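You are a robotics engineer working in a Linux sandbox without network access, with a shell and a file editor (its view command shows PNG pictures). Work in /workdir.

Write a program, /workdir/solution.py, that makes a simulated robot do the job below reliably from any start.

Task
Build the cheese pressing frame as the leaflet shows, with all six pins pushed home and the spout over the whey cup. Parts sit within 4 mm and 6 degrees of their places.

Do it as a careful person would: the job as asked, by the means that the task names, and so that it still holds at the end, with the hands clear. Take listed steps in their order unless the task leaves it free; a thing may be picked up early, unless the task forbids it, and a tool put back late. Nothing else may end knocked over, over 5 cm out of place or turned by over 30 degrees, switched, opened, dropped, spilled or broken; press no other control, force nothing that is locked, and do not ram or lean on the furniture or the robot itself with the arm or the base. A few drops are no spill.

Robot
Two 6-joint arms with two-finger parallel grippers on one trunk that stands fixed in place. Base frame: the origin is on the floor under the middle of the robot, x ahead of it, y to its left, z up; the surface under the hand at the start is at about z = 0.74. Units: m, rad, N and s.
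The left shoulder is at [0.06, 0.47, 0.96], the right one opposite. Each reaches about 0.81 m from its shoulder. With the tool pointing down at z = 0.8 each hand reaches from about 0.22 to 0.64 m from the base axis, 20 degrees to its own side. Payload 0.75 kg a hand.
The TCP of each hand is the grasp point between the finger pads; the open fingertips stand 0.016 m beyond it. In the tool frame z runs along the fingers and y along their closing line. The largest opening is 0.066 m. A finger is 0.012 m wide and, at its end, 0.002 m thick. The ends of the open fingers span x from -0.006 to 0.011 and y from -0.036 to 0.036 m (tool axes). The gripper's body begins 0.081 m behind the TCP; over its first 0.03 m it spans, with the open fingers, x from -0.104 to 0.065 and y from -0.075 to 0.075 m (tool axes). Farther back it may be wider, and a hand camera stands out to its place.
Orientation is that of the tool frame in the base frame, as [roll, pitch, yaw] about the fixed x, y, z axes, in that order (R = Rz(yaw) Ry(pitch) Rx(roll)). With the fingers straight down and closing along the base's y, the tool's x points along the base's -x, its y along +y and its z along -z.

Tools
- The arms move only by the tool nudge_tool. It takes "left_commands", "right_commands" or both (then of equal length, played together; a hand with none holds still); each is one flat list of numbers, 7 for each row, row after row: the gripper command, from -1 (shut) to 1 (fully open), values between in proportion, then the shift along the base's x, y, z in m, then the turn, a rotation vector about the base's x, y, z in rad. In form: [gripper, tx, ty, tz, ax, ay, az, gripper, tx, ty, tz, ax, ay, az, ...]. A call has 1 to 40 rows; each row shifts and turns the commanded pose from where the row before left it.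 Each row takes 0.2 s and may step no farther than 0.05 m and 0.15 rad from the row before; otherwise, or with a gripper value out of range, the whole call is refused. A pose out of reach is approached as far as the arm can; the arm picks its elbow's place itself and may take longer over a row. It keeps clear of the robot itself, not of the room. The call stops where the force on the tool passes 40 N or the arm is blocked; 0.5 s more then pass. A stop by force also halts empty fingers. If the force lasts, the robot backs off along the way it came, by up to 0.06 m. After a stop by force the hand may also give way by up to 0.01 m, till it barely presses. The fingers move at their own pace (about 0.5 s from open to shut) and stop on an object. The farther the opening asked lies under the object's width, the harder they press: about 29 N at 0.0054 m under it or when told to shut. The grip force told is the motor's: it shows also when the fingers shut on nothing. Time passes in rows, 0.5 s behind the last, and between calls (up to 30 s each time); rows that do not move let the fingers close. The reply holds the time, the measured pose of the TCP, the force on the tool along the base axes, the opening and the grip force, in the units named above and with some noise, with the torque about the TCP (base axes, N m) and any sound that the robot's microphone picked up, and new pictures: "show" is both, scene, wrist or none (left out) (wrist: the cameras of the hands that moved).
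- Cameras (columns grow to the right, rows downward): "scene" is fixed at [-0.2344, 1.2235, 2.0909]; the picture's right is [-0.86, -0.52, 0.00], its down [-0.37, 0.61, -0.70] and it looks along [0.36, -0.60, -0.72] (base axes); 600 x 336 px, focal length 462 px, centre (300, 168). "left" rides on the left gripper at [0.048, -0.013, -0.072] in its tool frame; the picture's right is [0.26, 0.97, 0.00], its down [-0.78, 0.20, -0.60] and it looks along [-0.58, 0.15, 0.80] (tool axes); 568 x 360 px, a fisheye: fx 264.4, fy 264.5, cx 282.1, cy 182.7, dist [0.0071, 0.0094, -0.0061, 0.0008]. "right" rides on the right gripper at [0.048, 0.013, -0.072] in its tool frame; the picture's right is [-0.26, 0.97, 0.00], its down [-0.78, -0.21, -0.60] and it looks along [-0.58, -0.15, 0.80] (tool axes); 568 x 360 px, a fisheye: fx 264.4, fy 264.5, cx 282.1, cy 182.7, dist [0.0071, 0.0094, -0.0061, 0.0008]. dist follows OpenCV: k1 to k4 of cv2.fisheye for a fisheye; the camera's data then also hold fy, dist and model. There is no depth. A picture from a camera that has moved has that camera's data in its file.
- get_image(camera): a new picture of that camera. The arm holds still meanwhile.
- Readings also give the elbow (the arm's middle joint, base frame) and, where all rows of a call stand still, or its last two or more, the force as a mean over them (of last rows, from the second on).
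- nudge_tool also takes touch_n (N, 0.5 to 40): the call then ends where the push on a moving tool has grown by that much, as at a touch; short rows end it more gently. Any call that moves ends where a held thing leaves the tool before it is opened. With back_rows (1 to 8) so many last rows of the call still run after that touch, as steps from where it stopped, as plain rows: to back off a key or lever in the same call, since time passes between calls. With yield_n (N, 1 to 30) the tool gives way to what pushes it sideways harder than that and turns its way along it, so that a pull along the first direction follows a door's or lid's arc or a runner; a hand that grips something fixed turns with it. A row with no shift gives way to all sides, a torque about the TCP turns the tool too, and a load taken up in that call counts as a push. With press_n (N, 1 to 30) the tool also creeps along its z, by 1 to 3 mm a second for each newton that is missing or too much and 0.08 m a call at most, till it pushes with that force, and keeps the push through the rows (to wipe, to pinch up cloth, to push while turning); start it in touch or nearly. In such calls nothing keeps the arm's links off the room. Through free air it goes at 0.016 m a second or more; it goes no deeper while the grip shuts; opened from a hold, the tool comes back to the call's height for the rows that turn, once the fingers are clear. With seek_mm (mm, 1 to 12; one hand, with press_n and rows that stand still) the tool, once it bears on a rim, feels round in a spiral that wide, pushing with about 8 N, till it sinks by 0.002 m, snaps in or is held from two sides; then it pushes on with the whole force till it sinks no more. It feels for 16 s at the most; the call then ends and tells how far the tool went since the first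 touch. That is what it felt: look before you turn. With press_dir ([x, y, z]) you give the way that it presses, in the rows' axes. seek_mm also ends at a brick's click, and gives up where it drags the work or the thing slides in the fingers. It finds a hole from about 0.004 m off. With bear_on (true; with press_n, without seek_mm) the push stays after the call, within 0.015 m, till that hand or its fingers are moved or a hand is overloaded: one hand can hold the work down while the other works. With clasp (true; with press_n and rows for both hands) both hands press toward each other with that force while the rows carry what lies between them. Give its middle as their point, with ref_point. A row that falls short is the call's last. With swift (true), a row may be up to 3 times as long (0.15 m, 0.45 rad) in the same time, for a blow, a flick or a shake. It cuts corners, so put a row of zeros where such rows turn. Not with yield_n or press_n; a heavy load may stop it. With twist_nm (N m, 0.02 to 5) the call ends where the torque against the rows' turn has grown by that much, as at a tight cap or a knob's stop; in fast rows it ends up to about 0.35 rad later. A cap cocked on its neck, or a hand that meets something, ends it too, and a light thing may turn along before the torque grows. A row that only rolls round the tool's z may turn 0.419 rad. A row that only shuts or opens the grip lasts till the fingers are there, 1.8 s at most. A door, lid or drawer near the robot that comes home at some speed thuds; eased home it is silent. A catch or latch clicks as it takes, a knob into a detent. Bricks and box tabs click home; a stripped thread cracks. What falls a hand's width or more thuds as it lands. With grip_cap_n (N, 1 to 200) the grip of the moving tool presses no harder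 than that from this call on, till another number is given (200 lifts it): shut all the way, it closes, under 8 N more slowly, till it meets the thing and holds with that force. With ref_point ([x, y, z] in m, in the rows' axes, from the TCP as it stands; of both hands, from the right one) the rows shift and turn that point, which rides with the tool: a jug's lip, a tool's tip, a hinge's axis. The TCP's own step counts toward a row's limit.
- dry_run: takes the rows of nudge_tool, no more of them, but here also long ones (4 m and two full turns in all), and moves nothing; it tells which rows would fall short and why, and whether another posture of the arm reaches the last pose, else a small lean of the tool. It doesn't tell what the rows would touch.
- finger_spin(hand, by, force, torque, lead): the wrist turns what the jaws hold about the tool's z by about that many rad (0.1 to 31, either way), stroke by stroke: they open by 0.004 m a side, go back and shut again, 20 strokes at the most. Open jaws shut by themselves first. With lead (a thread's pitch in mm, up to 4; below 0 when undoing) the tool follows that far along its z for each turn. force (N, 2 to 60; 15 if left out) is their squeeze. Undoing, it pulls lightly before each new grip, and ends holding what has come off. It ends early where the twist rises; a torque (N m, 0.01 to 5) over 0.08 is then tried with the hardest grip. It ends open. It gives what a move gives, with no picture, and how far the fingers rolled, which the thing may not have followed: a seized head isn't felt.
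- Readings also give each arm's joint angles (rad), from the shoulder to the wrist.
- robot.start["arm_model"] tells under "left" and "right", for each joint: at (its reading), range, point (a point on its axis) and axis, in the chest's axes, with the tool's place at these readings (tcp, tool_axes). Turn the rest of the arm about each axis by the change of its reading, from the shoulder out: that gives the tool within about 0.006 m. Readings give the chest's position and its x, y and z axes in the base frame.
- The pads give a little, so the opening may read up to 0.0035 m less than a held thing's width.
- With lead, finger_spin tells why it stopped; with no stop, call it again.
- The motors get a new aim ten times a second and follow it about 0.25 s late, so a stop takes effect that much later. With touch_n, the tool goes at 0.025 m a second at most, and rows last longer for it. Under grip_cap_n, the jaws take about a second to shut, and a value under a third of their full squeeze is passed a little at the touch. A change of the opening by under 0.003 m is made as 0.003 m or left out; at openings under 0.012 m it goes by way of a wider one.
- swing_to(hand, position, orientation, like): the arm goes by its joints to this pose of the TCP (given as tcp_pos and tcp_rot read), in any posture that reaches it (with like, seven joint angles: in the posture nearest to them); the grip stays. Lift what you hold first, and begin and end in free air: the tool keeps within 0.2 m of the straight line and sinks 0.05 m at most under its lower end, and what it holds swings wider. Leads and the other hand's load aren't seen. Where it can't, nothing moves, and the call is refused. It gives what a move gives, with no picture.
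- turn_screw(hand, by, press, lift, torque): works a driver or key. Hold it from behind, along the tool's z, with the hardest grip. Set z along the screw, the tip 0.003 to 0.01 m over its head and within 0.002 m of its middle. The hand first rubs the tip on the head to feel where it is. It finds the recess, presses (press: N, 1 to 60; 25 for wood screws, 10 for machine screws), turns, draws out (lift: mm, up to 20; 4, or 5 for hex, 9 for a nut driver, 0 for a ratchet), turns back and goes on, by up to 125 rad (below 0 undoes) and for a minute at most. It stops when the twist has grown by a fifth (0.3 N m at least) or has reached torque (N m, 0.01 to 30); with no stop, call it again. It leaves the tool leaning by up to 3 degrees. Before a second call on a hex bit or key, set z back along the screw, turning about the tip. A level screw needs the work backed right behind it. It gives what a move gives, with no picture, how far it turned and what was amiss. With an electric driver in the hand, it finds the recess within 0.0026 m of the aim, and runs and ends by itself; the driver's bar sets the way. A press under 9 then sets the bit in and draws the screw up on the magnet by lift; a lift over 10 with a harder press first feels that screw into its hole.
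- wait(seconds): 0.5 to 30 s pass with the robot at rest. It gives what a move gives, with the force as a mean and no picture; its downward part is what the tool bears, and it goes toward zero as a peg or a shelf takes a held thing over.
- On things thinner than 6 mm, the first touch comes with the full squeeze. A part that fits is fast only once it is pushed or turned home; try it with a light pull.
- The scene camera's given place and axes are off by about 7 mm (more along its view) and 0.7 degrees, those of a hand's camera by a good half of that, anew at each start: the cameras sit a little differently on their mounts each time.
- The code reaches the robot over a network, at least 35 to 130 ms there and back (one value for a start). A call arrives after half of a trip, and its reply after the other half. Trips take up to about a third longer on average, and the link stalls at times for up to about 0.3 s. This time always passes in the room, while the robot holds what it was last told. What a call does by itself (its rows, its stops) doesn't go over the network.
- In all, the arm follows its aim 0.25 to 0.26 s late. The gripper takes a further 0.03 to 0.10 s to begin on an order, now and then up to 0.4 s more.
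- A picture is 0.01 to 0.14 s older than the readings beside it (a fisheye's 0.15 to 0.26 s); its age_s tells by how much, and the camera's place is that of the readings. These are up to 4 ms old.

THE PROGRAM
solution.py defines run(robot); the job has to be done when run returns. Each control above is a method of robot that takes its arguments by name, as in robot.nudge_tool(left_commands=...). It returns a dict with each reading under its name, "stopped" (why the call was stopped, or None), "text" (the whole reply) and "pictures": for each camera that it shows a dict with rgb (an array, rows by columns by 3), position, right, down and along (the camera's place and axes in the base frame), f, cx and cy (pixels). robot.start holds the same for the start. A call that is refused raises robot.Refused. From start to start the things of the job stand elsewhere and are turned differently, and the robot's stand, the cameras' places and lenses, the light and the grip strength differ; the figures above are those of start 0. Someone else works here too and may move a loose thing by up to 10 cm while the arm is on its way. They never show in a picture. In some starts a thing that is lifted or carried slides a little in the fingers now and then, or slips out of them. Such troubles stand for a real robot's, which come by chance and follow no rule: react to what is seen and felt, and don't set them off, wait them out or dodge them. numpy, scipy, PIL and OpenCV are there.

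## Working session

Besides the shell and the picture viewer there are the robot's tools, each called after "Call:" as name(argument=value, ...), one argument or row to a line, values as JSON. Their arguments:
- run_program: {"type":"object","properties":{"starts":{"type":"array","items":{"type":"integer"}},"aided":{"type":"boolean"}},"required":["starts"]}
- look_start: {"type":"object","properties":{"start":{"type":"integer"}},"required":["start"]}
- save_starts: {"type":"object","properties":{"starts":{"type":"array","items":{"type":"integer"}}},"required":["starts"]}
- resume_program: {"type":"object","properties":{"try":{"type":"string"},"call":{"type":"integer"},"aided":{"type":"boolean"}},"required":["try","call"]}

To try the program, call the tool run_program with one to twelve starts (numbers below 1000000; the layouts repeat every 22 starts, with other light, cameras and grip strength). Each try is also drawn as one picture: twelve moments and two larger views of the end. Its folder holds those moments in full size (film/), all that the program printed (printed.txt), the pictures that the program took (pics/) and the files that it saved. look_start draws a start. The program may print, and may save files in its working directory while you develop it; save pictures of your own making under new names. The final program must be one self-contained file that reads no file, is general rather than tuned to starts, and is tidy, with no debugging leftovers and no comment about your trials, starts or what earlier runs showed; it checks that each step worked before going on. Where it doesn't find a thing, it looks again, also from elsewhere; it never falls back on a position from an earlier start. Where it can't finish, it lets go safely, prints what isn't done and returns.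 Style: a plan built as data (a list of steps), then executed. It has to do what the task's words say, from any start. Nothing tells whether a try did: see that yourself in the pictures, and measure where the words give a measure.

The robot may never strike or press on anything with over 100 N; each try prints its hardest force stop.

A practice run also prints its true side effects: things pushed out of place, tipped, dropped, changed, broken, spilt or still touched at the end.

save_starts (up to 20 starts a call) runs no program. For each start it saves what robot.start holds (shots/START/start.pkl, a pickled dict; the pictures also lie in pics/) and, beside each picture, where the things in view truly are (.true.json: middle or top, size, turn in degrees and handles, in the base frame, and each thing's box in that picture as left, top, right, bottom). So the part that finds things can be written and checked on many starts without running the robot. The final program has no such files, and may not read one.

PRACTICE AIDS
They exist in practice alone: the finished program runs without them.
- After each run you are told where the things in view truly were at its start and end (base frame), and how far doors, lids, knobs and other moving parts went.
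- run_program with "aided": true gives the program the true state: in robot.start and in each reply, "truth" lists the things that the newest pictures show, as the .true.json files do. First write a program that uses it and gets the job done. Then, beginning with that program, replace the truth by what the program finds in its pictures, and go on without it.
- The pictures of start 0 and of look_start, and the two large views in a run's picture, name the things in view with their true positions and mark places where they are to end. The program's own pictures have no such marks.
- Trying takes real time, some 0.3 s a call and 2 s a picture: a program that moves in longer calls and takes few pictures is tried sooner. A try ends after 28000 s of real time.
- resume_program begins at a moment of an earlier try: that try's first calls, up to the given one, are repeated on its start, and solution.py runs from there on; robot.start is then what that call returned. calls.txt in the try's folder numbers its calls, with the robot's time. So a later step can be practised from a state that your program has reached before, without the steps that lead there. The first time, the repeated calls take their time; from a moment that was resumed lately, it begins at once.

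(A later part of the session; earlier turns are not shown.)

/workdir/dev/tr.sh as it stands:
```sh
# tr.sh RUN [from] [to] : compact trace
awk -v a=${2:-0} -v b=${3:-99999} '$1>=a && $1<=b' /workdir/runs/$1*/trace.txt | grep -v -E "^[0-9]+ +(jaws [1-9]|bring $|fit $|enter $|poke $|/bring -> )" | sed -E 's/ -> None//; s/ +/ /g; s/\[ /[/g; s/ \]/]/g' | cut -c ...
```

```bash
cd /workdir && cat src/l_motion.py; cat dev/lg.py | head -80; cat dev/ed.py; cat dev/tail.py
```

```text
# ---------------------------------------------------------------- moving a hand

class Setback(Exception):
    """Something has not gone as planned. The belief tells where things stand, and the step is planned anew."""


class Hand:
    """Moves one arm to true poses. A joint stands still while its aim is within a band round it, which the rows make up for."""

    STIFFNESS = np.array([50, 240, 220, 55, 40, 10])
    PLAY = np.array([2.6, 5.0, 7.8, 2.2, 3.2, 2.3]) * 1e-3
    PLAY_BY_REACH = np.array([0, 21, 3, 0, 0, 0]) * 1e-3
    SAG_BY_REACH = np.array([0, 37, 28, 46, 16, 0]) * 1e-3
    RUN_UP = np.array([5, 14, 12]) * 1e-3

    def __init__(self, robot, belief, side):
        self.robot, self.belief, self.side, self.limb = robot, belief, side, belief.limbs[side]
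        self.bias, self.play, self.ways, self.opening, self.parked = np.zeros(6), self.PLAY, np.zeros(6), MAX_GAP, False
        self.aim, self.vague = self.band(self.limb.joints)[0], False
        self.wary = False       # after a stop, the next journey is a slow one

    def band(self, joints):
        """The middle and the half width of the aims at which the joints stay where they are."""
        reach = self.limb.chain.jacobian(joints)[2]
        return joints + self.bias + self.SAG_BY_REACH * reach, self.play + self.PLAY_BY_REACH * np.abs(reach)

    def call(self, rows, **options):
        """Sends rows of steps, and takes in the readings."""
        order = 2 * self.opening / MAX_GAP - 1
        commands = [float(value) for row in rows for value in (order, *row)]
        reply = self.robot.nudge_tool(**{self.side + "_commands": commands}, **options)
        self.belief.read(reply)
        self.parked = False
        if reply["stopped"]:
            self.aim, self.bias = self.limb.joints.copy(), np.zeros(6)
        return reply

    def drive(self, rows, ways=None):
        """Runs rows to their end. Told which way each joint was driven through free air, it checks where they have got to."""
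        rows, start, before = rows + [np.zeros(6)], self.limb.joints, self.ways
        self.ways = np.zeros(6)
        for first in range(0, len(rows), 40):
            stopped = self.wary = self.call(rows[first:first + 40])["stopped"]
            if stopped:
                raise Setback(f"the {self.side} arm was stopped: {stopped}")
        if ways is not None:
            self.settle(ways, before, self.limb.joints - start)

    def settle(self, ways, before, change):
        """Finds the bands anew. What stays the same from place to place is an error of the aim itself."""
        middle, play = self.band(self.limb.joints)
        slack, far, self.vague = self.aim - middle, min(np.abs(change).max() / 0.6 + self.vague, 1), False
        error = slack - np.where(ways == 0, np.clip(slack, -play, play), ways * play)
        if np.linalg.norm(self.limb.chain.jacobian(self.limb.joints)[:3] @ error) > (9 + 30 * far) * MM:
            self.relax()
            self.aim = self.band(self.limb.joints)[0]
            raise Setback(f"the {self.side} arm was held up")
        self.ways = np.where(ways * change > 1e-3, ways, 0)
        widening = 0.06 * (self.ways * before < 0) * (far < 0.17) * np.clip(error * ways, -self.PLAY, self.PLAY)
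        bias = self.bias + error - widening * ways
        self.bias, self.play = np.clip(bias * (1 - 0.45 * far), -0.035, 0.035), self.play + widening
        self.aim = self.aim + self.bias - bias

    def rows_to(self, aim):
        step = step_to(self.limb.chain.pose(self.aim), self.limb.chain.pose(aim))
        count = int(max(np.linalg.norm(step[:3]) / 0.048, np.linalg.norm(step[3:]) / 0.145)) + 1
        self.aim = aim
        return [step / count] * count

    def follow(self, path):
        """Runs through rows of joint readings."""
        at, rows, ways = self.limb.joints, [], np.zeros(6)
        for joints in path:
            change = np.where(np.abs(joints - at) > 0.4e-3, joints - at, 0)
            at, ways = at + change, np.where(change == 0, ways, np.sign(change))
            middle, play = self.band(at)
            rows += self.rows_to(middle + ways * play)
        self.drive(rows, ways)

    def relax(self):
        """Stops pushing."""
        self.drive(self.rows_to(self.band(self.limb.joints)[0]))

    def travel(self, goal, exact=False):
        """Goes to true joint angles by a free route. To be exact, it takes stock shortly before the end."""
        limb, scene = self.limb, Scene(self.belief, self.side)
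        corners = scene.route(goal, limb.gap)
        if corners is None and np.minimum(*scene.room(limb.joints + limb.offsets, limb.gap, scene.load())) < 8 * MM:
            self.escape()
            corners = scene.route(goal, limb.gap)
        if corners is None:
            raise Setback(f"the {self.side} arm has no free route")
        path = []
        for start, end in zip(corners, corners[1:]):
            span = np.linalg.norm((end - start) * (0.55, 0.55, 0.45, 0.2, 0.25, 0.2))
            shares = np.linspace(0, 1, int(span / (0.004 if self.wary else 0.026)) + 3)[1:, None]
            shares = 0.5 * shares + 0.25 * (1 - np.cos(np.pi * shares))
            path += [*(start + shares * (end - start)), end]
        path = np.array(path) - limb.offsets
        for leg in np.split(path, [-6] if len(path) > 14 and exact else []):
            self.follow(leg)

    def travel_to(self, tool):
        self.travel(self.limb.chain.solve(tool)[0], True)

    def check_reach(self, joints):
        if not np.isfinite(self.limb.chain.strain(joints, 0.016)).all():
            raise Setback(f"the {self.side} arm cannot reach")

    def glide(self, goal, stride=6 * MM):
        """Goes straight to a true pose."""
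        limb, start = self.limb, self.limb.tool()
        step = step_to(start, goal)
        count = int(max(np.linalg.norm(step[:3]), 0.2 * np.linalg.norm(step[3:])) / stride) + 1
        path = limb.chain.solve(np.array([nudged(start, step * share) for share in np.arange(count + 1) / count]))
        path = limb.joints + path[1:] - path[0]
        self.check_reach(path[count // 2:])
        self.follow([limb.joints + np.clip(path[0] - limb.joints, -0.5e-3, 0.5e-3), *path])

    def escape(self):
        """Gets out of a tight place."""
        goal = Scene(self.belief, self.side).way_out(self.limb.gap)
        if goal is None:
            raise Setback(f"the {self.side} hand has no way out")
        self.glide(goal)

    def pull_in(self):
        """Slides a held part over the table toward the shoulder, as far as there is room. Returns whether there was any."""
        limb, scene, tool = self.limb, Scene(self.belief, self.side), self.limb.tool()
        inward = unit((limb.chain.shoulder - tool[:3, 3]) * (1, 1, 0))
        shifts = (rz(np.array([0, 20, -20, 40, -40]) * DEG) @ inward)[:, None] * np.arange(8, 90, 8)[:, None] * MM
        strain, joints = strains(limb, np.array([[shifted(tool, shift) for shift in lane] for lane in shifts]))
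        room = scene.room(joints.reshape(-1, 6), limb.gap, scene.load())[1].reshape(strain.shape)
        gain = np.logical_and.accumulate(np.isfinite(strain) & (joints[..., 4] > 0.22) & (room > 3 * MM), 1) * (shifts @ inward)
        if gain.max() > 10 * MM:
            self.glide(shifted(tool, shifts.reshape(-1, 3)[gain.argmax()]), 2 * MM)
        return gain.max() > 10 * MM

    def sink(self):
        """Goes straight down for as long as there is room."""
        scene, poses = Scene(self.belief, self.side), [shifted(self.limb.tool(), -drop * EZ) for drop in np.arange(0, 0.5, 3 * MM)]
        room = np.minimum(*scene.room(self.limb.chain.solve(poses), self.limb.gap, scene.load()))
        self.glide(poses[np.argmax(room < 0)])

    def back_off(self, distance):
        """Draws the hand back along its fingers if it can, and else by another way."""
        try:
            self.glide(backed(self.limb.tool(), distance))
        except Setback:
            self.escape()

    def run_up(self, goal, natural):
        """A shift much like the natural one, from which each large joint has some way to go to the goal, and one way only."""
        chain = self.limb.chain
        start, end = chain.solve(np.array([shifted(goal, natural), goal]))
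        leads = np.array(list(itertools.product(*[[lead] if abs(lead) > least else [least, -least]
                                                  for lead, least in zip(start - end, self.RUN_UP)], [0], [0], [0])))
        shifts = chain.links(end + leads)[2] - chain.links(end)[2]
        return shifts[np.argmin(np.linalg.norm(shifts - natural, axis=1) - 0.9 * shifts @ unit(natural))]

    def steer(self, goal, point, way, free=True):
        """Brings a point of the hand to where it is at a goal pose, finely across the way. A plain shift does this best."""
        limb, tool = self.limb, self.limb.tool()
        tolerance = spread(np.array([0.3, 0.3, 0.9]) * MM, 2 * DEG, np.column_stack([*across(way), way]))
        scale = np.linalg.cholesky(np.linalg.inv(tolerance)).T @ leverage(tool[:3, 3], point)
        miss, effects = scale @ step_to(tool, goal), scale @ limb.chain.jacobian(limb.joints + limb.offsets)
        middle, play = self.band(limb.joints)
        rates, slack = np.linalg.inv(limb.chain.jacobian(self.aim))[:, :3], self.aim - middle
        shift = self.miss(goal, point)
        for wide in np.array([5, 2, 0.7, 0.25]) * MM:
            shifts = np.vstack([shift, self.belief.rng.normal(shift, wide, (400, 3))])
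            slacks = slack + shifts @ rates.T
            kept = np.clip(slacks, -play, play)
            doubts = 0.12 * np.abs(kept - np.clip(slack, -play, play)) * np.linalg.norm(effects, axis=0)
            best = np.argmin(((miss - (slacks - kept) @ effects.T) ** 2 + doubts ** 2).sum(1))
            shift, change = shifts[best], (slacks - kept)[best]
        self.aim = limb.chain.near(shifted(limb.chain.pose(self.aim), shift), self.aim)
        count = int(np.linalg.norm(shift) / (4.5 * MM)) + 1
        self.drive([np.append(shift / count, np.zeros(3))] * count, np.sign(change) * (np.abs(change) > 0.7e-3) if free else None)

    def miss(self, goal, point):
        """The shift that a point of the hand still has to make."""
        return point - carry(self.limb.tool() @ inverse(goal), point)

    def close_in(self, goal, point, way, shares, tolerance):
        """Steers to a goal pose by shares of what is left, and on until it is met closely enough across the way."""
        for share in shares:
            rest = (share - 1) * self.miss(goal, point)
            self.steer(shifted(goal, rest), point + rest, way)
        for slack in (1, 1.15, 1.4, 1.8):
            miss = self.miss(goal, point)
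            if np.linalg.norm(np.cross(miss, way)) < slack * tolerance and abs(miss @ way) < 2.5 * MM:
                return
            self.steer(goal, point, way)

    def push(self, goal, force):
        """Heads for a true pose in touch with something. Each joint is aimed beyond it by as much as the force will bend it."""
        limb = self.limb
        start, end, beyond = limb.chain.solve(np.array([limb.tool(), goal, shifted(goal, force * MM)]))
        self.check_reach(limb.joints + end - start)
        ways = np.clip((beyond - start) / 1e-3, -1, 1)
        here, there = (middle + ways * play for middle, play in map(self.band, (limb.joints, limb.joints + end - start)))
        taking_up = self.rows_to(np.where(ways * (here - self.aim) > 0, here, self.aim))
        lean = force @ limb.chain.jacobian(end)[:3] / self.STIFFNESS
        self.drive(taking_up + [row / 2 for row in self.rows_to(there + lean) * 2])

    def slide(self, line, way, goal, most, level, wiggle=0.0):
        """Pushes down a line to a height, as hard as that takes, up to the most. Returns the height reached.

        The line gives the tool's pose and its leading point for a height. The arm is softer on a level line, so the stages
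        are shorter there. Where it sticks on the way, the hand tries a wiggle to each side.
        """
        give = ((way @ self.limb.chain.jacobian(self.limb.joints)[:3]) ** 2 / self.STIFFNESS).sum()
        asides = [sign * wiggle * axis for axis in across(way) for sign in (1, -1)]
        height, force, easy, aside, untried = -self.miss(*line(0)) @ way, 0.4, True, np.zeros(3), 4
        for _ in range(36):
            stage = height - np.clip((height + 1 * MM) * easy, 1.5 * MM, (8 if level else 16) * MM)
            stage = goal if stage < goal + 2 * MM * easy else stage
            if stage < 0:
                force = max(force, min(most, 3 if level else 1.5))
            self.push(shifted(line(stage)[0], aside), -force * way)
            before, height = height, -self.miss(*line(0)) @ way
            stuck = height > before - 0.7 * MM
            easy, untried = not stuck and height < stage + 2.5 * MM, untried if stuck else 4
            if stage == goal and height < goal + 2.5 * MM:
                break
            if stuck and wiggle and untried and force > 0.4 * most and height > 4.5 * MM:
                asides, aside, untried = asides[1:] + asides[:1], asides[0], untried - 1
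            elif stuck and force >= most:
                break
            else:
                force = np.clip(1.6 * force + 1 if stuck else force + (height - stage) / give, 0.4, most)
        return height

    def dip(self, line, way, goal):
        """Feels its way down a line to a height, and stops at the first sign of being held up."""
        start = height = stage = -self.miss(*line(0)) @ way
        while height > goal and (height < stage + 3.5 * MM or stage > start - 6 * MM):
            stage -= 2.5 * MM
            self.steer(*line(stage), way, False)
            height = -self.miss(*line(0)) @ way

    def seek(self, direction, force):
        """Feels round for an opening, and pushes into it."""
        reply = self.call([np.zeros(6)] * 3, press_n=force, seek_mm=4, press_dir=[float(value) for value in direction])
        if not reply["stopped"]:
            chain, (middle, play) = self.limb.chain, self.band(self.limb.joints)
            effects = direction @ chain.jacobian(self.limb.joints)[:3]
            depth = np.abs(effects) @ play + force * effects ** 2 @ (1 / self.STIFFNESS)
            self.aim, self.vague = chain.near(shifted(chain.pose(middle), depth * direction), self.aim), True

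    def jaws(self, opening, **options):
        self.opening = opening
        self.call([np.zeros(6)] * 3, **options)

    def park(self):
        if not self.parked:
            self.travel(self.limb.chain.solve(frame([0.28, -0.5 * self.limb.chain.sign, 1.02], DOWN))[0])
            self.parked = True
from core import *
import glob,zlib,types
os.chdir('/workdir')
def log(r): return pickle.load(open(glob.glob(f'runs/{r}*/log.pkl')[0],'rb'))['log']
def pic(L,c):
    p=dict(next(e for e in L if e['kind']=='get_image' and e['call']==c)['pic']); p['rgb']=cv2.imdecode(p['rgb'],1); return p
def snap(L,c): return next(e for e in L if e['kind']=='snap' and e['call']==c)
def overlay(L,c,scale=1,crop=None,lines=True,focus=None,size=(240,180),gamma=0.85):
    s=snap(L,c); v=View(pic(L,c)); v.pose=s['camera']
    B=[Body(SHAPES[k],p) for k,p,r,h in s['things']]; H=[Body(finger_shape(g),t) for t,g in s['tools'].values()]
    if focus is not None:
        k,p,*_=next((t for t in s['things'] if t[3]),None) if focus[0]=='held' else min((t for t in s['things'] if t[0]==focus[0]),key=lambda t:np.linalg.norm(t[1][:3,3]-v.pose[:3,3]))
        px=v.project(carry(p,np.array(focus[1])*MM)); crop=(px[0]-size[0]/2,px[1]-size[1]/2,*size)
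    return np.ascontiguousarray(draw(v,B+H if lines else [],B+H,scale=scale,crop=crop,gamma=gamma))
def belief_at(L,c):
    g={}; exec(open('dev/tail.py').read().split('def brief')[0],globals())
    st=dict(L[0]['start']); st['pictures']={s:dict(rgb=np.zeros((8,8,3)),f=1,cx=0,cy=0,position=[0,0,0],right=EX,down=EY,along=EZ) for s in SIDES}
    shop=Workshop(types.SimpleNamespace(start=st)); unpack(shop,snap(L,c)['before'] if not isinstance(c,bytes) else c); return shop
if __name__=='__main__':
    # lg.py RUN calls... [s=scale] [raw] [f=kind:x,y,z] [w=W,H]
    L=log(sys.argv[1]); o=dict(a.split('=') for a in sys.argv[2:] if '=' in a); C=[int(a) for a in sys.argv[2:] if a.isdigit()]
    f=o.get('f'); f=f and (f.split(':')[0].replace('_',' '),eval(f.split(':')[1]) if ':' in f else (0,0,0))
    ims=[overlay(L,c,float(o.get('s',2 if f else 1)),lines=l,focus=f,size=eval(o.get('w','240,180'))) for l in ((False,) if 'raw' in sys.argv else (False,True) if 'both' in sys.argv else (True,)) for c in C]
    sheet(ims,'v/a.png',int(o.get('c',min(len(ims),len(C) if 'both' in sys.argv and len(C)>1 else 3 if f else 2))),C*2)
def shop_at(r,c):
    d=pickle.load(open(glob.glob(f'runs/{r}*/log.pkl')[0],'rb')); return belief_at(d['log'],d['ck'][c])
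def sub(path, *pairs):
    s=open('/workdir/'+path).read()
    for a,b in zip(pairs[::2],pairs[1::2]):
        assert s.count(a)==1,(path,s.count(a),a[:60])
        s=s.replace(a,b)
    open('/workdir/'+path,'w').write(s)


# ======== development wrapper
import pickle, time, zlib, base64, traceback, io, copy
np.set_printoptions(precision=1, suppress=True, linewidth=200)
LOG = []; CK = {}; STATE = dict(calls=0, depth=0, rt=0.0, pics=0)
def say(*a): LOG.append(dict(kind='say', call=STATE['calls'], text=' ' * STATE['depth'] + ' '.join(map(str, a))))
class Spy:
    def __init__(s, robot): s.robot = robot; s.start = robot.start; s.Refused = robot.Refused
    def __getattr__(s, name):
        f = getattr(s.robot, name)
        def g(**kw):
            t = time.time(); r = f(**kw); STATE['rt'] += time.time() - t; STATE['calls'] += 1
            e = dict(kind=name, rt=time.time() - t, call=STATE['calls'], kw=kw, r={k: v for k, v in r.items() if k not in ('pictures',) and (k != 'text' or r.get('stopped') or len(kw) > 1)})
            if name == 'get_image':
                p = dict(r['pictures'][kw['camera']]); p['rgb'] = cv2.imencode('.png', np.ascontiguousarray(p['rgb']))[1]; e['pic'] = p; STATE['pics'] += 1
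            LOG.append(e); return r
        return g
def pack(shop):
    b = shop.belief
    d = dict(cov=b.cov, limbs={s: {k: v for k, v in vars(l).items() if k != 'chain'} for s, l in b.limbs.items()},
             things=[{**vars(t), 'grip': t.grip and vars(t.grip), 'misses': ()} for t in b.things], seen=np.packbits(b.table.seen), bare=np.packbits(b.table.bare),
             hands={s: {k: v for k, v in vars(h).items() if k not in ('robot', 'belief', 'limb')} for s, h in shop.hands.items()},
             parts={k: b.things.index(t) for k, t in shop.parts.items()}, calls=STATE['calls'], fresh=1, top=b.table.top, beyond=b.table.beyond and b.table.beyond[0].pose)
    return zlib.compress(pickle.dumps(d))
def unpack(shop, blob):
    d = pickle.loads(zlib.decompress(blob)); b = shop.belief; b.cov = d['cov']
    for s in SIDES: vars(b.limbs[s]).update(d['limbs'][s]); vars(shop.hands[s]).update({k: v for k, v in d['hands'][s].items() if k != 'play' or d.get('fresh')})
    b.things = []
    for t in d['things']:
        x = Thing(t['kind'], t['pose'], t['slot']); vars(x).update(t); x.grip = t['grip'] and Grip(**t['grip']); b.things.append(x)
    for k in ('seen', 'bare'): setattr(b.table, k, np.unpackbits(d[k])[:b.table.seen.size].reshape(b.table.seen.shape).astype(bool))
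    if b.of_kind('base'): b.table.place_fixtures(b.of_kind('base')[0].pose[:3, 3]); b.table.outline(b.known()); b.table.top, b.table.beyond = (d['top'], [Body(SHAPES['neighbour'], d['beyond'])]) if d.get('top') is not None else (b.table.top, b.table.beyond)
    shop.parts = {k: b.things[i] for k, i in d['parts'].items()}; STATE['calls'] = d['calls']
def brief(x):
    if isinstance(x, Hand): return x.side
    if isinstance(x, (Thing, Step)): return x.kind
    if isinstance(x, Mouth): return '@' + x.mate
    if isinstance(x, Hold): return f'{x.side} c{x.cost:.1f}+{x.grip.cost:.1f} w{x.grip.width*1e3:.0f} gap{x.gap*1e3:.0f} z{np.round(x.grip.tool[:3,2]*100).astype(int)} x{np.round(x.grip.tool[:3,0]*100).astype(int)} at{np.round(x.grip.tool[:3,3]*1e3).astype(int)}' + ' MK' * x.grip.makeshift
    if isinstance(x, Berth): return str(x.pose[:3, 3] * 100)
    if isinstance(x, Move): return 'NO MOVE' if x.pick is None else f'move {x.thing.kind} {x.cost:.1f}' + (' via ' + brief(x.spot) if x.spot else '')
    if isinstance(x, dict): return ' '.join(t.kind.replace(' ', '')[:6] + '-' * (not v) for t, v in x.items() if v is not None)
    if isinstance(x, (float, np.floating)): return f'{x*1e3:.1f}m' if abs(x) < 0.1 else f'{x:.2f}'
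    if isinstance(x, np.ndarray): return str(x * 100) if x.shape == (3,) else ''
    if isinstance(x, (list, tuple)): return '(' + ' '.join(map(brief, x)) + ')' if isinstance(x, tuple) else ''
    return str(x)
def traced(cls, name, extra=None, pre=False):
    f = getattr(cls, name)
    def g(self, *a, **k):
        head = name + ' ' + ' '.join(map(brief, a if name in ('take', 'put', 'next_move', 'jaws') else a[2:3] if name == 'slide' else ()))
        if pre: say(head); head = '/' + name
        STATE['depth'] += 1
        try: r = f(self, *a, **k)
        except Exception as e:
            STATE['depth'] -= 1; say(head, '!!', repr(e)[:150]); raise
        STATE['depth'] -= 1
        if pre is None and STATE['depth'] > 1: return r
        if not pre or r is not None or extra: say(head, '->', brief(r), extra(self, *a) if extra else '')
        return r
    setattr(cls, name, g)
_look = Lookout.look
def look(self, side, *a, **k):
    b = self.belief; n = [t for t in b.things if not t.lost]; before = pack(self) if KEEP_LOOKS else None; held = b.held(side); h0 = held and held.pose; t0 = b.limbs[side].tool()
    r = _look(self, side, *a, **k)
    LOG.append(dict(kind='snap', call=STATE['calls'], side=side, before=before, camera=b.camera(side), tools={s: (l.tool(), l.gap) for s, l in b.limbs.items()},
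                    things=[(t.kind, b.pose(t), r.get(t), t.holder) for t in b.things if not t.lost]))
    say('look', side[0], sum(v is True for v in r.values()), *['-' + t.kind for t, v in r.items() if v is False], *([f'held:{r.get(held)}'] if held else []), *['NEW ' + t.kind for t in b.things if not t.lost and t not in n], *['LOST ' + t.kind for t in n if t.lost],
        'dtool', step_to(t0, b.limbs[side].tool())[:3] * 1e3, *(['dheld', step_to(h0, held.pose) * [1e3, 1e3, 1e3, 57, 57, 57]] if held else []))
    return r
Lookout.look = look
_drive = Hand.drive
def drive(self, rows, ways=None):
    e = dict(kind='drive', side=self.side, q0=self.limb.joints.copy(), centre0=self.bias.copy(), aim=self.aim.copy(), n=len(rows), ways=ways)
    _drive(self, rows, ways); e.update(q1=self.limb.joints.copy(), centre1=self.bias + e['aim'] - self.aim, bias=self.bias.copy(), call=STATE['calls']); LOG.append(e)
Hand.drive = drive
def lastF(s):
    r = next(e for e in LOG[::-1] if e['kind'] == 'nudge_tool')['r']; return f"F{np.array(r[s + '_wrist_force'])}"
def err(self, goal, point=None, *a):
    t = self.limb.tool(); point = goal[:3, 3] if not isinstance(point, np.ndarray) else point
    return f"err{leverage(goal[:3, 3], point) @ step_to(goal, t) * [1e3, 1e3, 1e3, 57, 57, 57]}"
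def seated(self, thing, step, *a):
    if thing.holder: return ''
    st = self.seat(step); c = thing.shape.ball[0]; d = step_to(st.pose, thing.pose)
    return f"off{(carry(thing.pose, c) - carry(st.pose, c)) * 1e3} rot{d[3:] * 57} h{self.height(thing, step) * 1e3:.1f}"
for _n in ('take', 'put', 'bring', 'survey', 'enter'): traced(Workshop, _n, pre=True)
traced(Workshop, 'review', lambda s, h, t, st, *a: seated(s, t, st))
for _n in ('fit',): traced(Workshop, _n, pre=True)
for _n in ('next_move',): traced(Workshop, _n)
traced(Workshop, 'steady', pre=True); traced(Workshop, 'hold_up', pre=True); traced(Workshop, 'lower', pre=True); traced(Hand, 'slide'); traced(Workshop, 'poke', pre=True)
traced(Hand, 'push', lambda s, g, f: f'{np.linalg.norm(f):.1f}N ' + err(s, g))
traced(Hand, 'jaws', lambda s, *a: f'{s.limb.gap*1e3:.1f}')
for _n in ('steer', 'glide', 'travel_to'): traced(Hand, _n, err)
traced(Hand, 'escape', pre=True); traced(Hand, 'dip', pre=True)
traced(Hand, 'seek', lambda s, *a: ' '.join(l[:90] for l in LOG[-1]['r']['text'].split('\n') if 'touch' in l or 'stopped' in l))
_advance = Workshop.advance
class Until(Exception): pass
def advance(self, step):
    if UNTIL in self.parts: raise Until
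    CK[STATE['calls']] = pack(self); say('==== STEP', step.name, 'call', STATE['calls']); STEPLOG.append(f"{step.name.replace(' ', '')[:9]}@{STATE['calls']}")
    try: _advance(self, step); STATE['noway'] = 0
    except Setback as e:
        say('SETBACK', e); STATE['noway'] = STATE.get('noway', 0) + 1 if 'no way' in str(e) else 0
        if STATE['noway'] >= 2: print(step.name, e); raise Until
        raise
Workshop.advance = advance; STEPLOG = []
def run(robot):
    t0 = time.time(); spy = Spy(robot)
    if RESUME:
        pictures = dict(robot.start.get('pictures') or {})
        for s in SIDES: pictures[s] = dict(rgb=np.zeros((8, 8, 3)), f=1, cx=0, cy=0, position=[0, 0, 0], right=EX, down=EY, along=EZ)
        spy.start = {**START, 'pictures': pictures}
    LOG.append(dict(kind='start', start={k: v for k, v in spy.start.items() if k != 'pictures'}))
    shop = Workshop(spy)
    try:
        if RESUME: unpack(shop, base64.b64decode(RESUME))
        else: shop.prepare()
        try: shop.work(); CK[STATE['calls']] = pack(shop); say('==== RECHECK'); STEPLOG.append(f"recheck@{STATE['calls']}"); shop.recheck()
        except Hopeless as e: print('HOPELESS', e)
        CK[STATE['calls']] = pack(shop); shop.withdraw()
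    except Until: pass
    except Exception:
        print(traceback.format_exc()[-500:])
    CK[STATE['calls']] = pack(shop)
    print(f"calls {STATE['calls']} pics {STATE['pics']} real {time.time() - t0:.0f} s, in calls {STATE['rt']:.0f} s; {' '.join(STEPLOG)}")
    pickle.dump(dict(log=LOG, ck=CK), open('log.pkl', 'wb'))
    open('trace.txt', 'w').write(''.join(f"{e['call']} {e['text']}\n" for e in LOG if e['kind'] == 'say'))
Workshop.TRIES = 14
```

```bash
cd /workdir && ls runs | tail -8; ls runs/068_start69* | head; cat runs/068_start69*/printed.txt | cut -c1-300; cat runs/068_start51*/printed.txt | cut -c1-300; bash dev/tr.sh 068_start69 364 425 | cut -c1-170
```

```text
065_start63
066_start104
067_start111
067_start57
067_start66
068_start49
068_start51
068_start69
calls.txt
film
film.png
log.pkl
pics
printed.txt
solution.py
trace.txt
guide bar: the guide bar does not go in
calls 1010 pics 238 real 2115 s, in calls 1975 s; shortpost@56 tallpost@87 tallpost@108 rightsock@146 leftsocke@179 cup@215 dish@243 dish@266 mould@299 follower@331 guidebar@364 guidebar@412 guidebar@421 rightbarp@477 leftbarpi@532 plunger@581 lever@612 lever@637 pivotpin@692 pivotpin@715 pivotpin@7
tall post: the tall post is not where it was
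lever: the lever is not in its place
calls 1075 pics 250 real 2368 s, in calls 2201 s; shortpost@54 tallpost@83 tallpost@87 tallpost@114 rightsock@144 leftsocke@177 cup@210 dish@241 dish@263 mould@302 mould@326 follower@357 guidebar@387 guidebar@409 rightbarp@457 leftbarpi@514 leftbarpi@536 plunger@588 lever@618 lever@665 pivotpin@684 
364 look l 9 dtool [-0.3 0.2 -0.2]
364 review -> True off[-0.1 -1. 1.] rot[-0.2 0.3 -0.] h1.0
364 ==== STEP guide bar call 364
364 next_move guide bar -> move guide bar 0.1 
364 take guide bar left c0.0+0.1 w38 gap58 z[0 -21 -98] x[0 -98 21] at[0 27 18]
366 travel_to err[-0.6 0.5 -0.5 0.3 0.2 -0.1]
368 look l 2 dtool [0.1 -0.5 -0.5]
370 glide err[1.6 -0.2 1.1 -0.3 -0.3 0.2]
371 look l 2 dtool [-0.1 0.2 -0.1]
372 glide err[-2.2 0.4 -1. 0.3 0.2 -0.1]
373 steer err[-0.3 1. 0.9 0.3 0.5 -0.2]
374 steer err[0.8 -0.3 -0.6 0.3 0.7 -0.3]
375 jaws 0.0m 37.1
376 glide err[0.4 -0.4 0.8 -0. 0.1 0.1]
377 look l 2 held:True dtool [0.2 -0.2 -0.2] dheld [0.3 0.1 -0.3 -0. -0.2 0.2]
379 travel_to err[-0.8 0.9 -0.3 0.1 0. 0.2]
380 look l 7 held:True dtool [-0.5 0.3 -0.2] dheld [-0. -0. 0. 0.1 0.1 -0.]
381 glide err[2.7 0.3 3.4 -0.2 -0.1 0.3]
382 look l 8 held:True dtool [-0.1 0.1 0.8] dheld [-0. -0. 0. 0.1 -0. 0.]
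383 glide err[-0.7 -1.3 -3.3 0.1 0.1 0.]
384 look l 6 held:True dtool [-0.3 0.3 0.1] dheld [0. 0. 0. -0. -0. 0.]
385 steer err[0. -1.1 1. 0. -0.2 -0.5]
386 steer err[-0.4 1.7 -1.6 0.2 -0. -0.5]
387 steer err[0. 0.7 -0.1 0.2 -0.1 -0.4]
388 steer err[0.3 0.6 -0.4 0.1 -0.1 -0.4]
388 dip 
389 steer err[0.6 0.2 0.9 0.1 -0.2 -0.3]
390 steer err[1. -0.2 2.3 -0. -0.4 -0.3]
391 steer err[0.8 -0.6 1.4 -0. -0.4 -0.2]
392 steer err[1. -0.7 2.8 -0. -0.4 -0.1]
393 steer err[0.6 -0.7 2.1 -0. -0.4 -0.1]
394 look l 8 held:True dtool [-0. 0.1 0.] dheld [-1.8 -0. 2.6 -0.3 -8.1 -0.1]
396 glide err[0.6 -1.3 1.8 0.1 -0.1 -0.1]
397 look l 9 held:True dtool [0.6 0.5 -0.2] dheld [-0.3 0. 0.3 -0.2 -1.5 -0.2]
398 glide err[0.3 0.6 -2.1 0.1 0.1 -0.2]
399 look l 8 held:True dtool [-0.5 -0.1 0.3] dheld [-0.1 0. -0.1 -0.2 0. -0.1]
400 steer err[1.4 -0.7 0.3 1.6 1. -0.3]
401 steer err[1.3 -1.3 3. 1.3 0.5 -0.2]
402 steer err[-0.2 -0.7 -0.6 1.4 0.8 -0.2]
403 steer err[-0.7 -0.2 -1.5 1.5 0.9 -0.2]
404 steer err[-0.6 0.4 -1.1 1.6 1. -0.2]
404 dip 
405 steer err[0.5 -0.2 1.9 1.5 0.8 -0.3]
406 steer err[1.4 -1. 2.1 1.2 0.5 -0.2]
407 steer err[0.9 -0.8 0.9 1.2 0.6 -0.1]
408 steer err[1.2 -0.9 1.7 1.2 0.5 0.]
409 look l 10 held:True dtool [0.1 -0. -0.1] dheld [-2.1 -0. 1.9 0.1 -7.6 0.]
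411 glide err[0.1 -0.8 2.7 -0.4 -0.2 0.3]
411 /enter !! Setback('the guide bar does not go in')
411 /fit !! Setback('the guide bar does not go in')
411 SETBACK the guide bar does not go in
412 jaws 0.0m 37.1
412 ==== STEP guide bar call 412
412 next_move guide bar -> move guide bar 1.7 via [58. 48.5 74.] 
412 put guide bar [58. 48.5 74.]
414 travel_to err[0.9 -1.1 -0.3 0.1 -0.4 -0.2]
415 look l 1 held:True dtool [-0. 0. -0.] dheld [0.3 0. 0.3 -0.2 -0.2 -0.1]
416 glide err[-1.4 -0.3 1.8 -0.1 0.1 -0.2]
417 push 0.7N err[-0.1 0.3 0.7 0.1 -0.1 0.3]
420 glide err[0. 2.7 0.8 0.2 0.2 0.2]
421 look l 2 dtool [0.2 -0.2 -0.1]
421 ==== STEP guide bar call 421
421 next_move guide bar -> move guide bar 0.1 
421 take guide bar left c0.0+0.1 w38 gap58 z[0 -21 -98] x[0 -98 21] at[0 27 18]
422 travel_to err[1.9 -1.5 1.3 -0. -0.2 -0.]
424 look l 4 dtool [-0. 0.1 -0.4]
```

View /workdir/runs/068_start69/film.png

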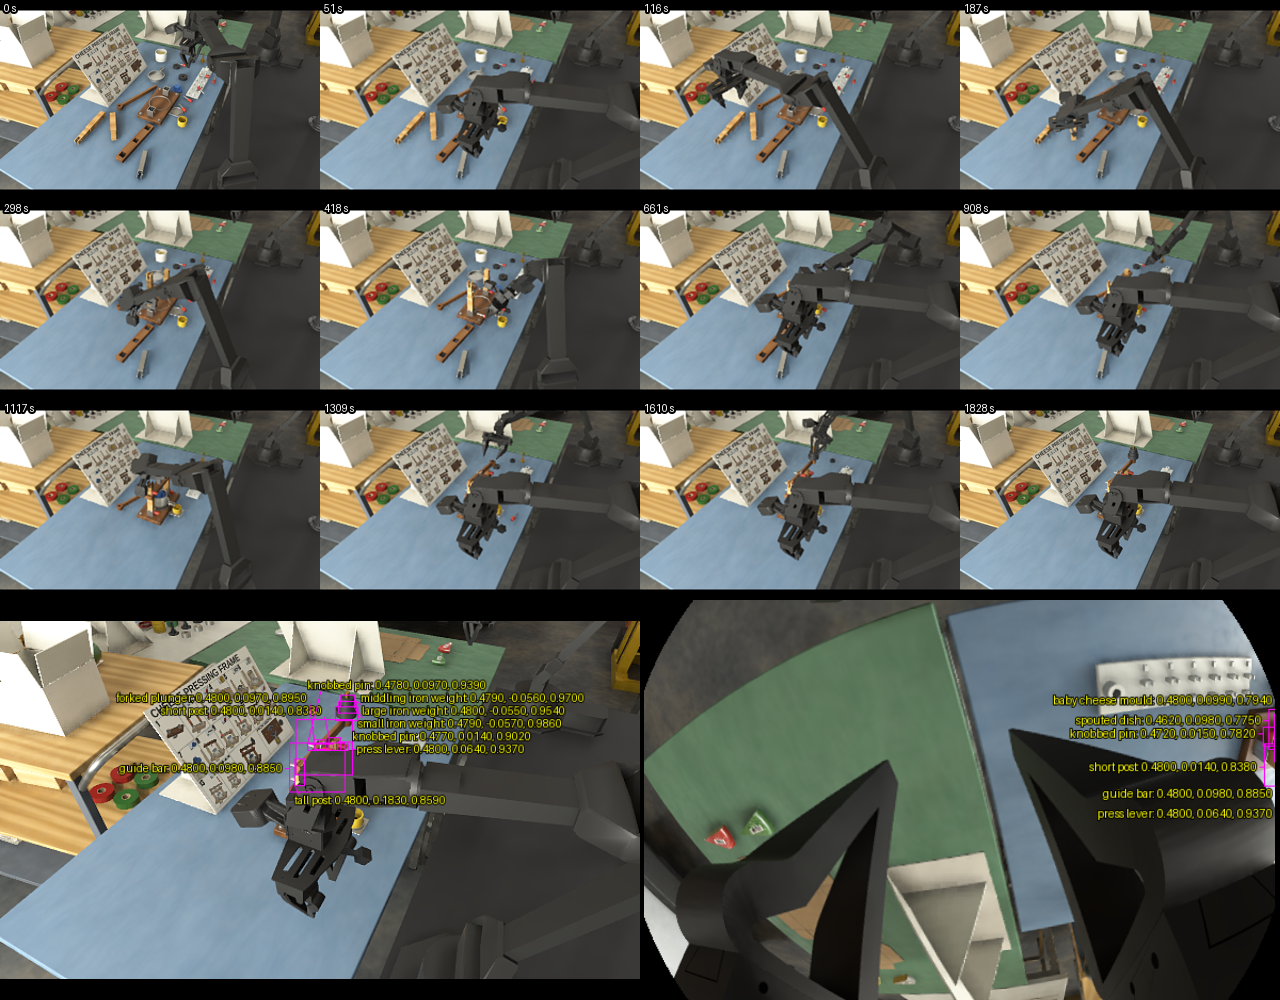

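```bash
cd /workdir && bash dev/tr.sh 068_start51 640 686 | cut -c1-170
```

```text
640 steer err[0.1 0.1 0.5 -0.6 -1.4 0.1]
641 steer err[0.4 0.2 0.2 -0.6 -1.5 0.1]
642 steer err[1. -1. 2.2 -0.9 -1.7 0.2]
643 steer err[0.5 -1.1 1.2 -1. -1.7 0.3]
644 look l 7 held:True dtool [-0.4 0.1 0.2] dheld [1.1 0.1 -0.4 0. 1.4 0.1]
645 glide err[0.1 -1.6 3. -0.7 -0. -0.1]
646 look l 7 held:True dtool [-0.2 0. -0.1] dheld [1.6 0.1 -2.1 0. 2.9 0.1]
647 steer err[0.2 -1.1 0.7 -3.6 -0.2 -0.1]
648 steer err[-0.1 0.2 0. -3.5 0. -0.1]
649 steer err[-0.3 0.3 -0.3 -3.4 0.1 -0.1]
649 dip 
650 steer err[0.3 2.3 -0.1 -3.2 0.1 -0.]
651 steer err[-0.1 2.5 -0.9 -3.2 -0. 0.1]
652 steer err[0.3 2.2 -3. -2.9 0.3 0.1]
653 look l 8 held:True dtool [-0.3 0. -0.1] dheld [4.2 0.1 -6.4 -0. 7.8 0.1]
654 push 1.5N err[0.4 3.3 -2.3 0.9 0.2 0.5]
654 slide -1.0m -> -3.6m 
656 look l 8 held:True dtool [-0.9 0.8 -0.1] dheld [3.2 0.3 -7.7 0.1 9.5 0.4]
658 glide err[0.4 2.8 -0.9 0.7 0.3 0.6]
661 look l 12 dtool [0.3 0.6 0.7]
663 look l 10 dtool [0.3 0.8 0.3]
665 look l 16 dtool [0.4 1.2 0.2]
665 review -> True off[-0.3 4.9 1.3] rot[-1. 0.2 -0.3] h-0.7
665 SETBACK the lever is not in its place
665 ==== STEP lever call 665
665 next_move lever -> move lever 0.0 
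665 take lever left c0.0+0.0 w11 gap31 z[0 -21 -98] x[0 -98 21] at[0 43 18]
667 travel_to err[1.1 0.5 -0.4 -0.1 -0.3 0.]
668 look l 9 dtool [-0.1 0.5 0.2]
670 glide err[1. -0.3 2. 0.1 0.3 0.1]
671 look l 9 dtool [-0.2 0.3 -0.5]
672 glide err[-0.2 -0.8 -1.7 0.1 -0.4 0.]
673 steer err[-0.4 -0.4 0.7 -0. -0.5 0.1]
674 steer err[-0.6 0.4 -0.1 -0. -0.5 0.]
675 jaws 0.0m 9.7
676 look l 8 held:True dtool [0.1 0. 0.1] dheld [0.4 -0.1 -0.1 -0.2 1.2 -0.3]
677 push 1.5N err[0.5 1.3 1.4 -0.1 0.3 -0.]
677 slide -1.0m -> 0.0m 
679 look l 8 held:True dtool [0.6 0.5 0.2] dheld [2.6 0.3 -6.1 0.4 9.5 0.5]
681 glide err[-0.5 0.6 -0. 0.3 0.2 -0.4]
684 look l 12 dtool [0.2 0.3 0.7]
684 review -> True off[0.1 1.9 -0.1] rot[-0.7 0.1 0.3] h-1.2
684 ==== STEP pivot pin call 684
684 next_move pin -> move pin 3.9 via [26.6 14.1 74.8] 
684 take pin right c0.5+0.6 w16 gap27 z[50 0 -87] x[-87 0 -50] at[-17 0 14]
```

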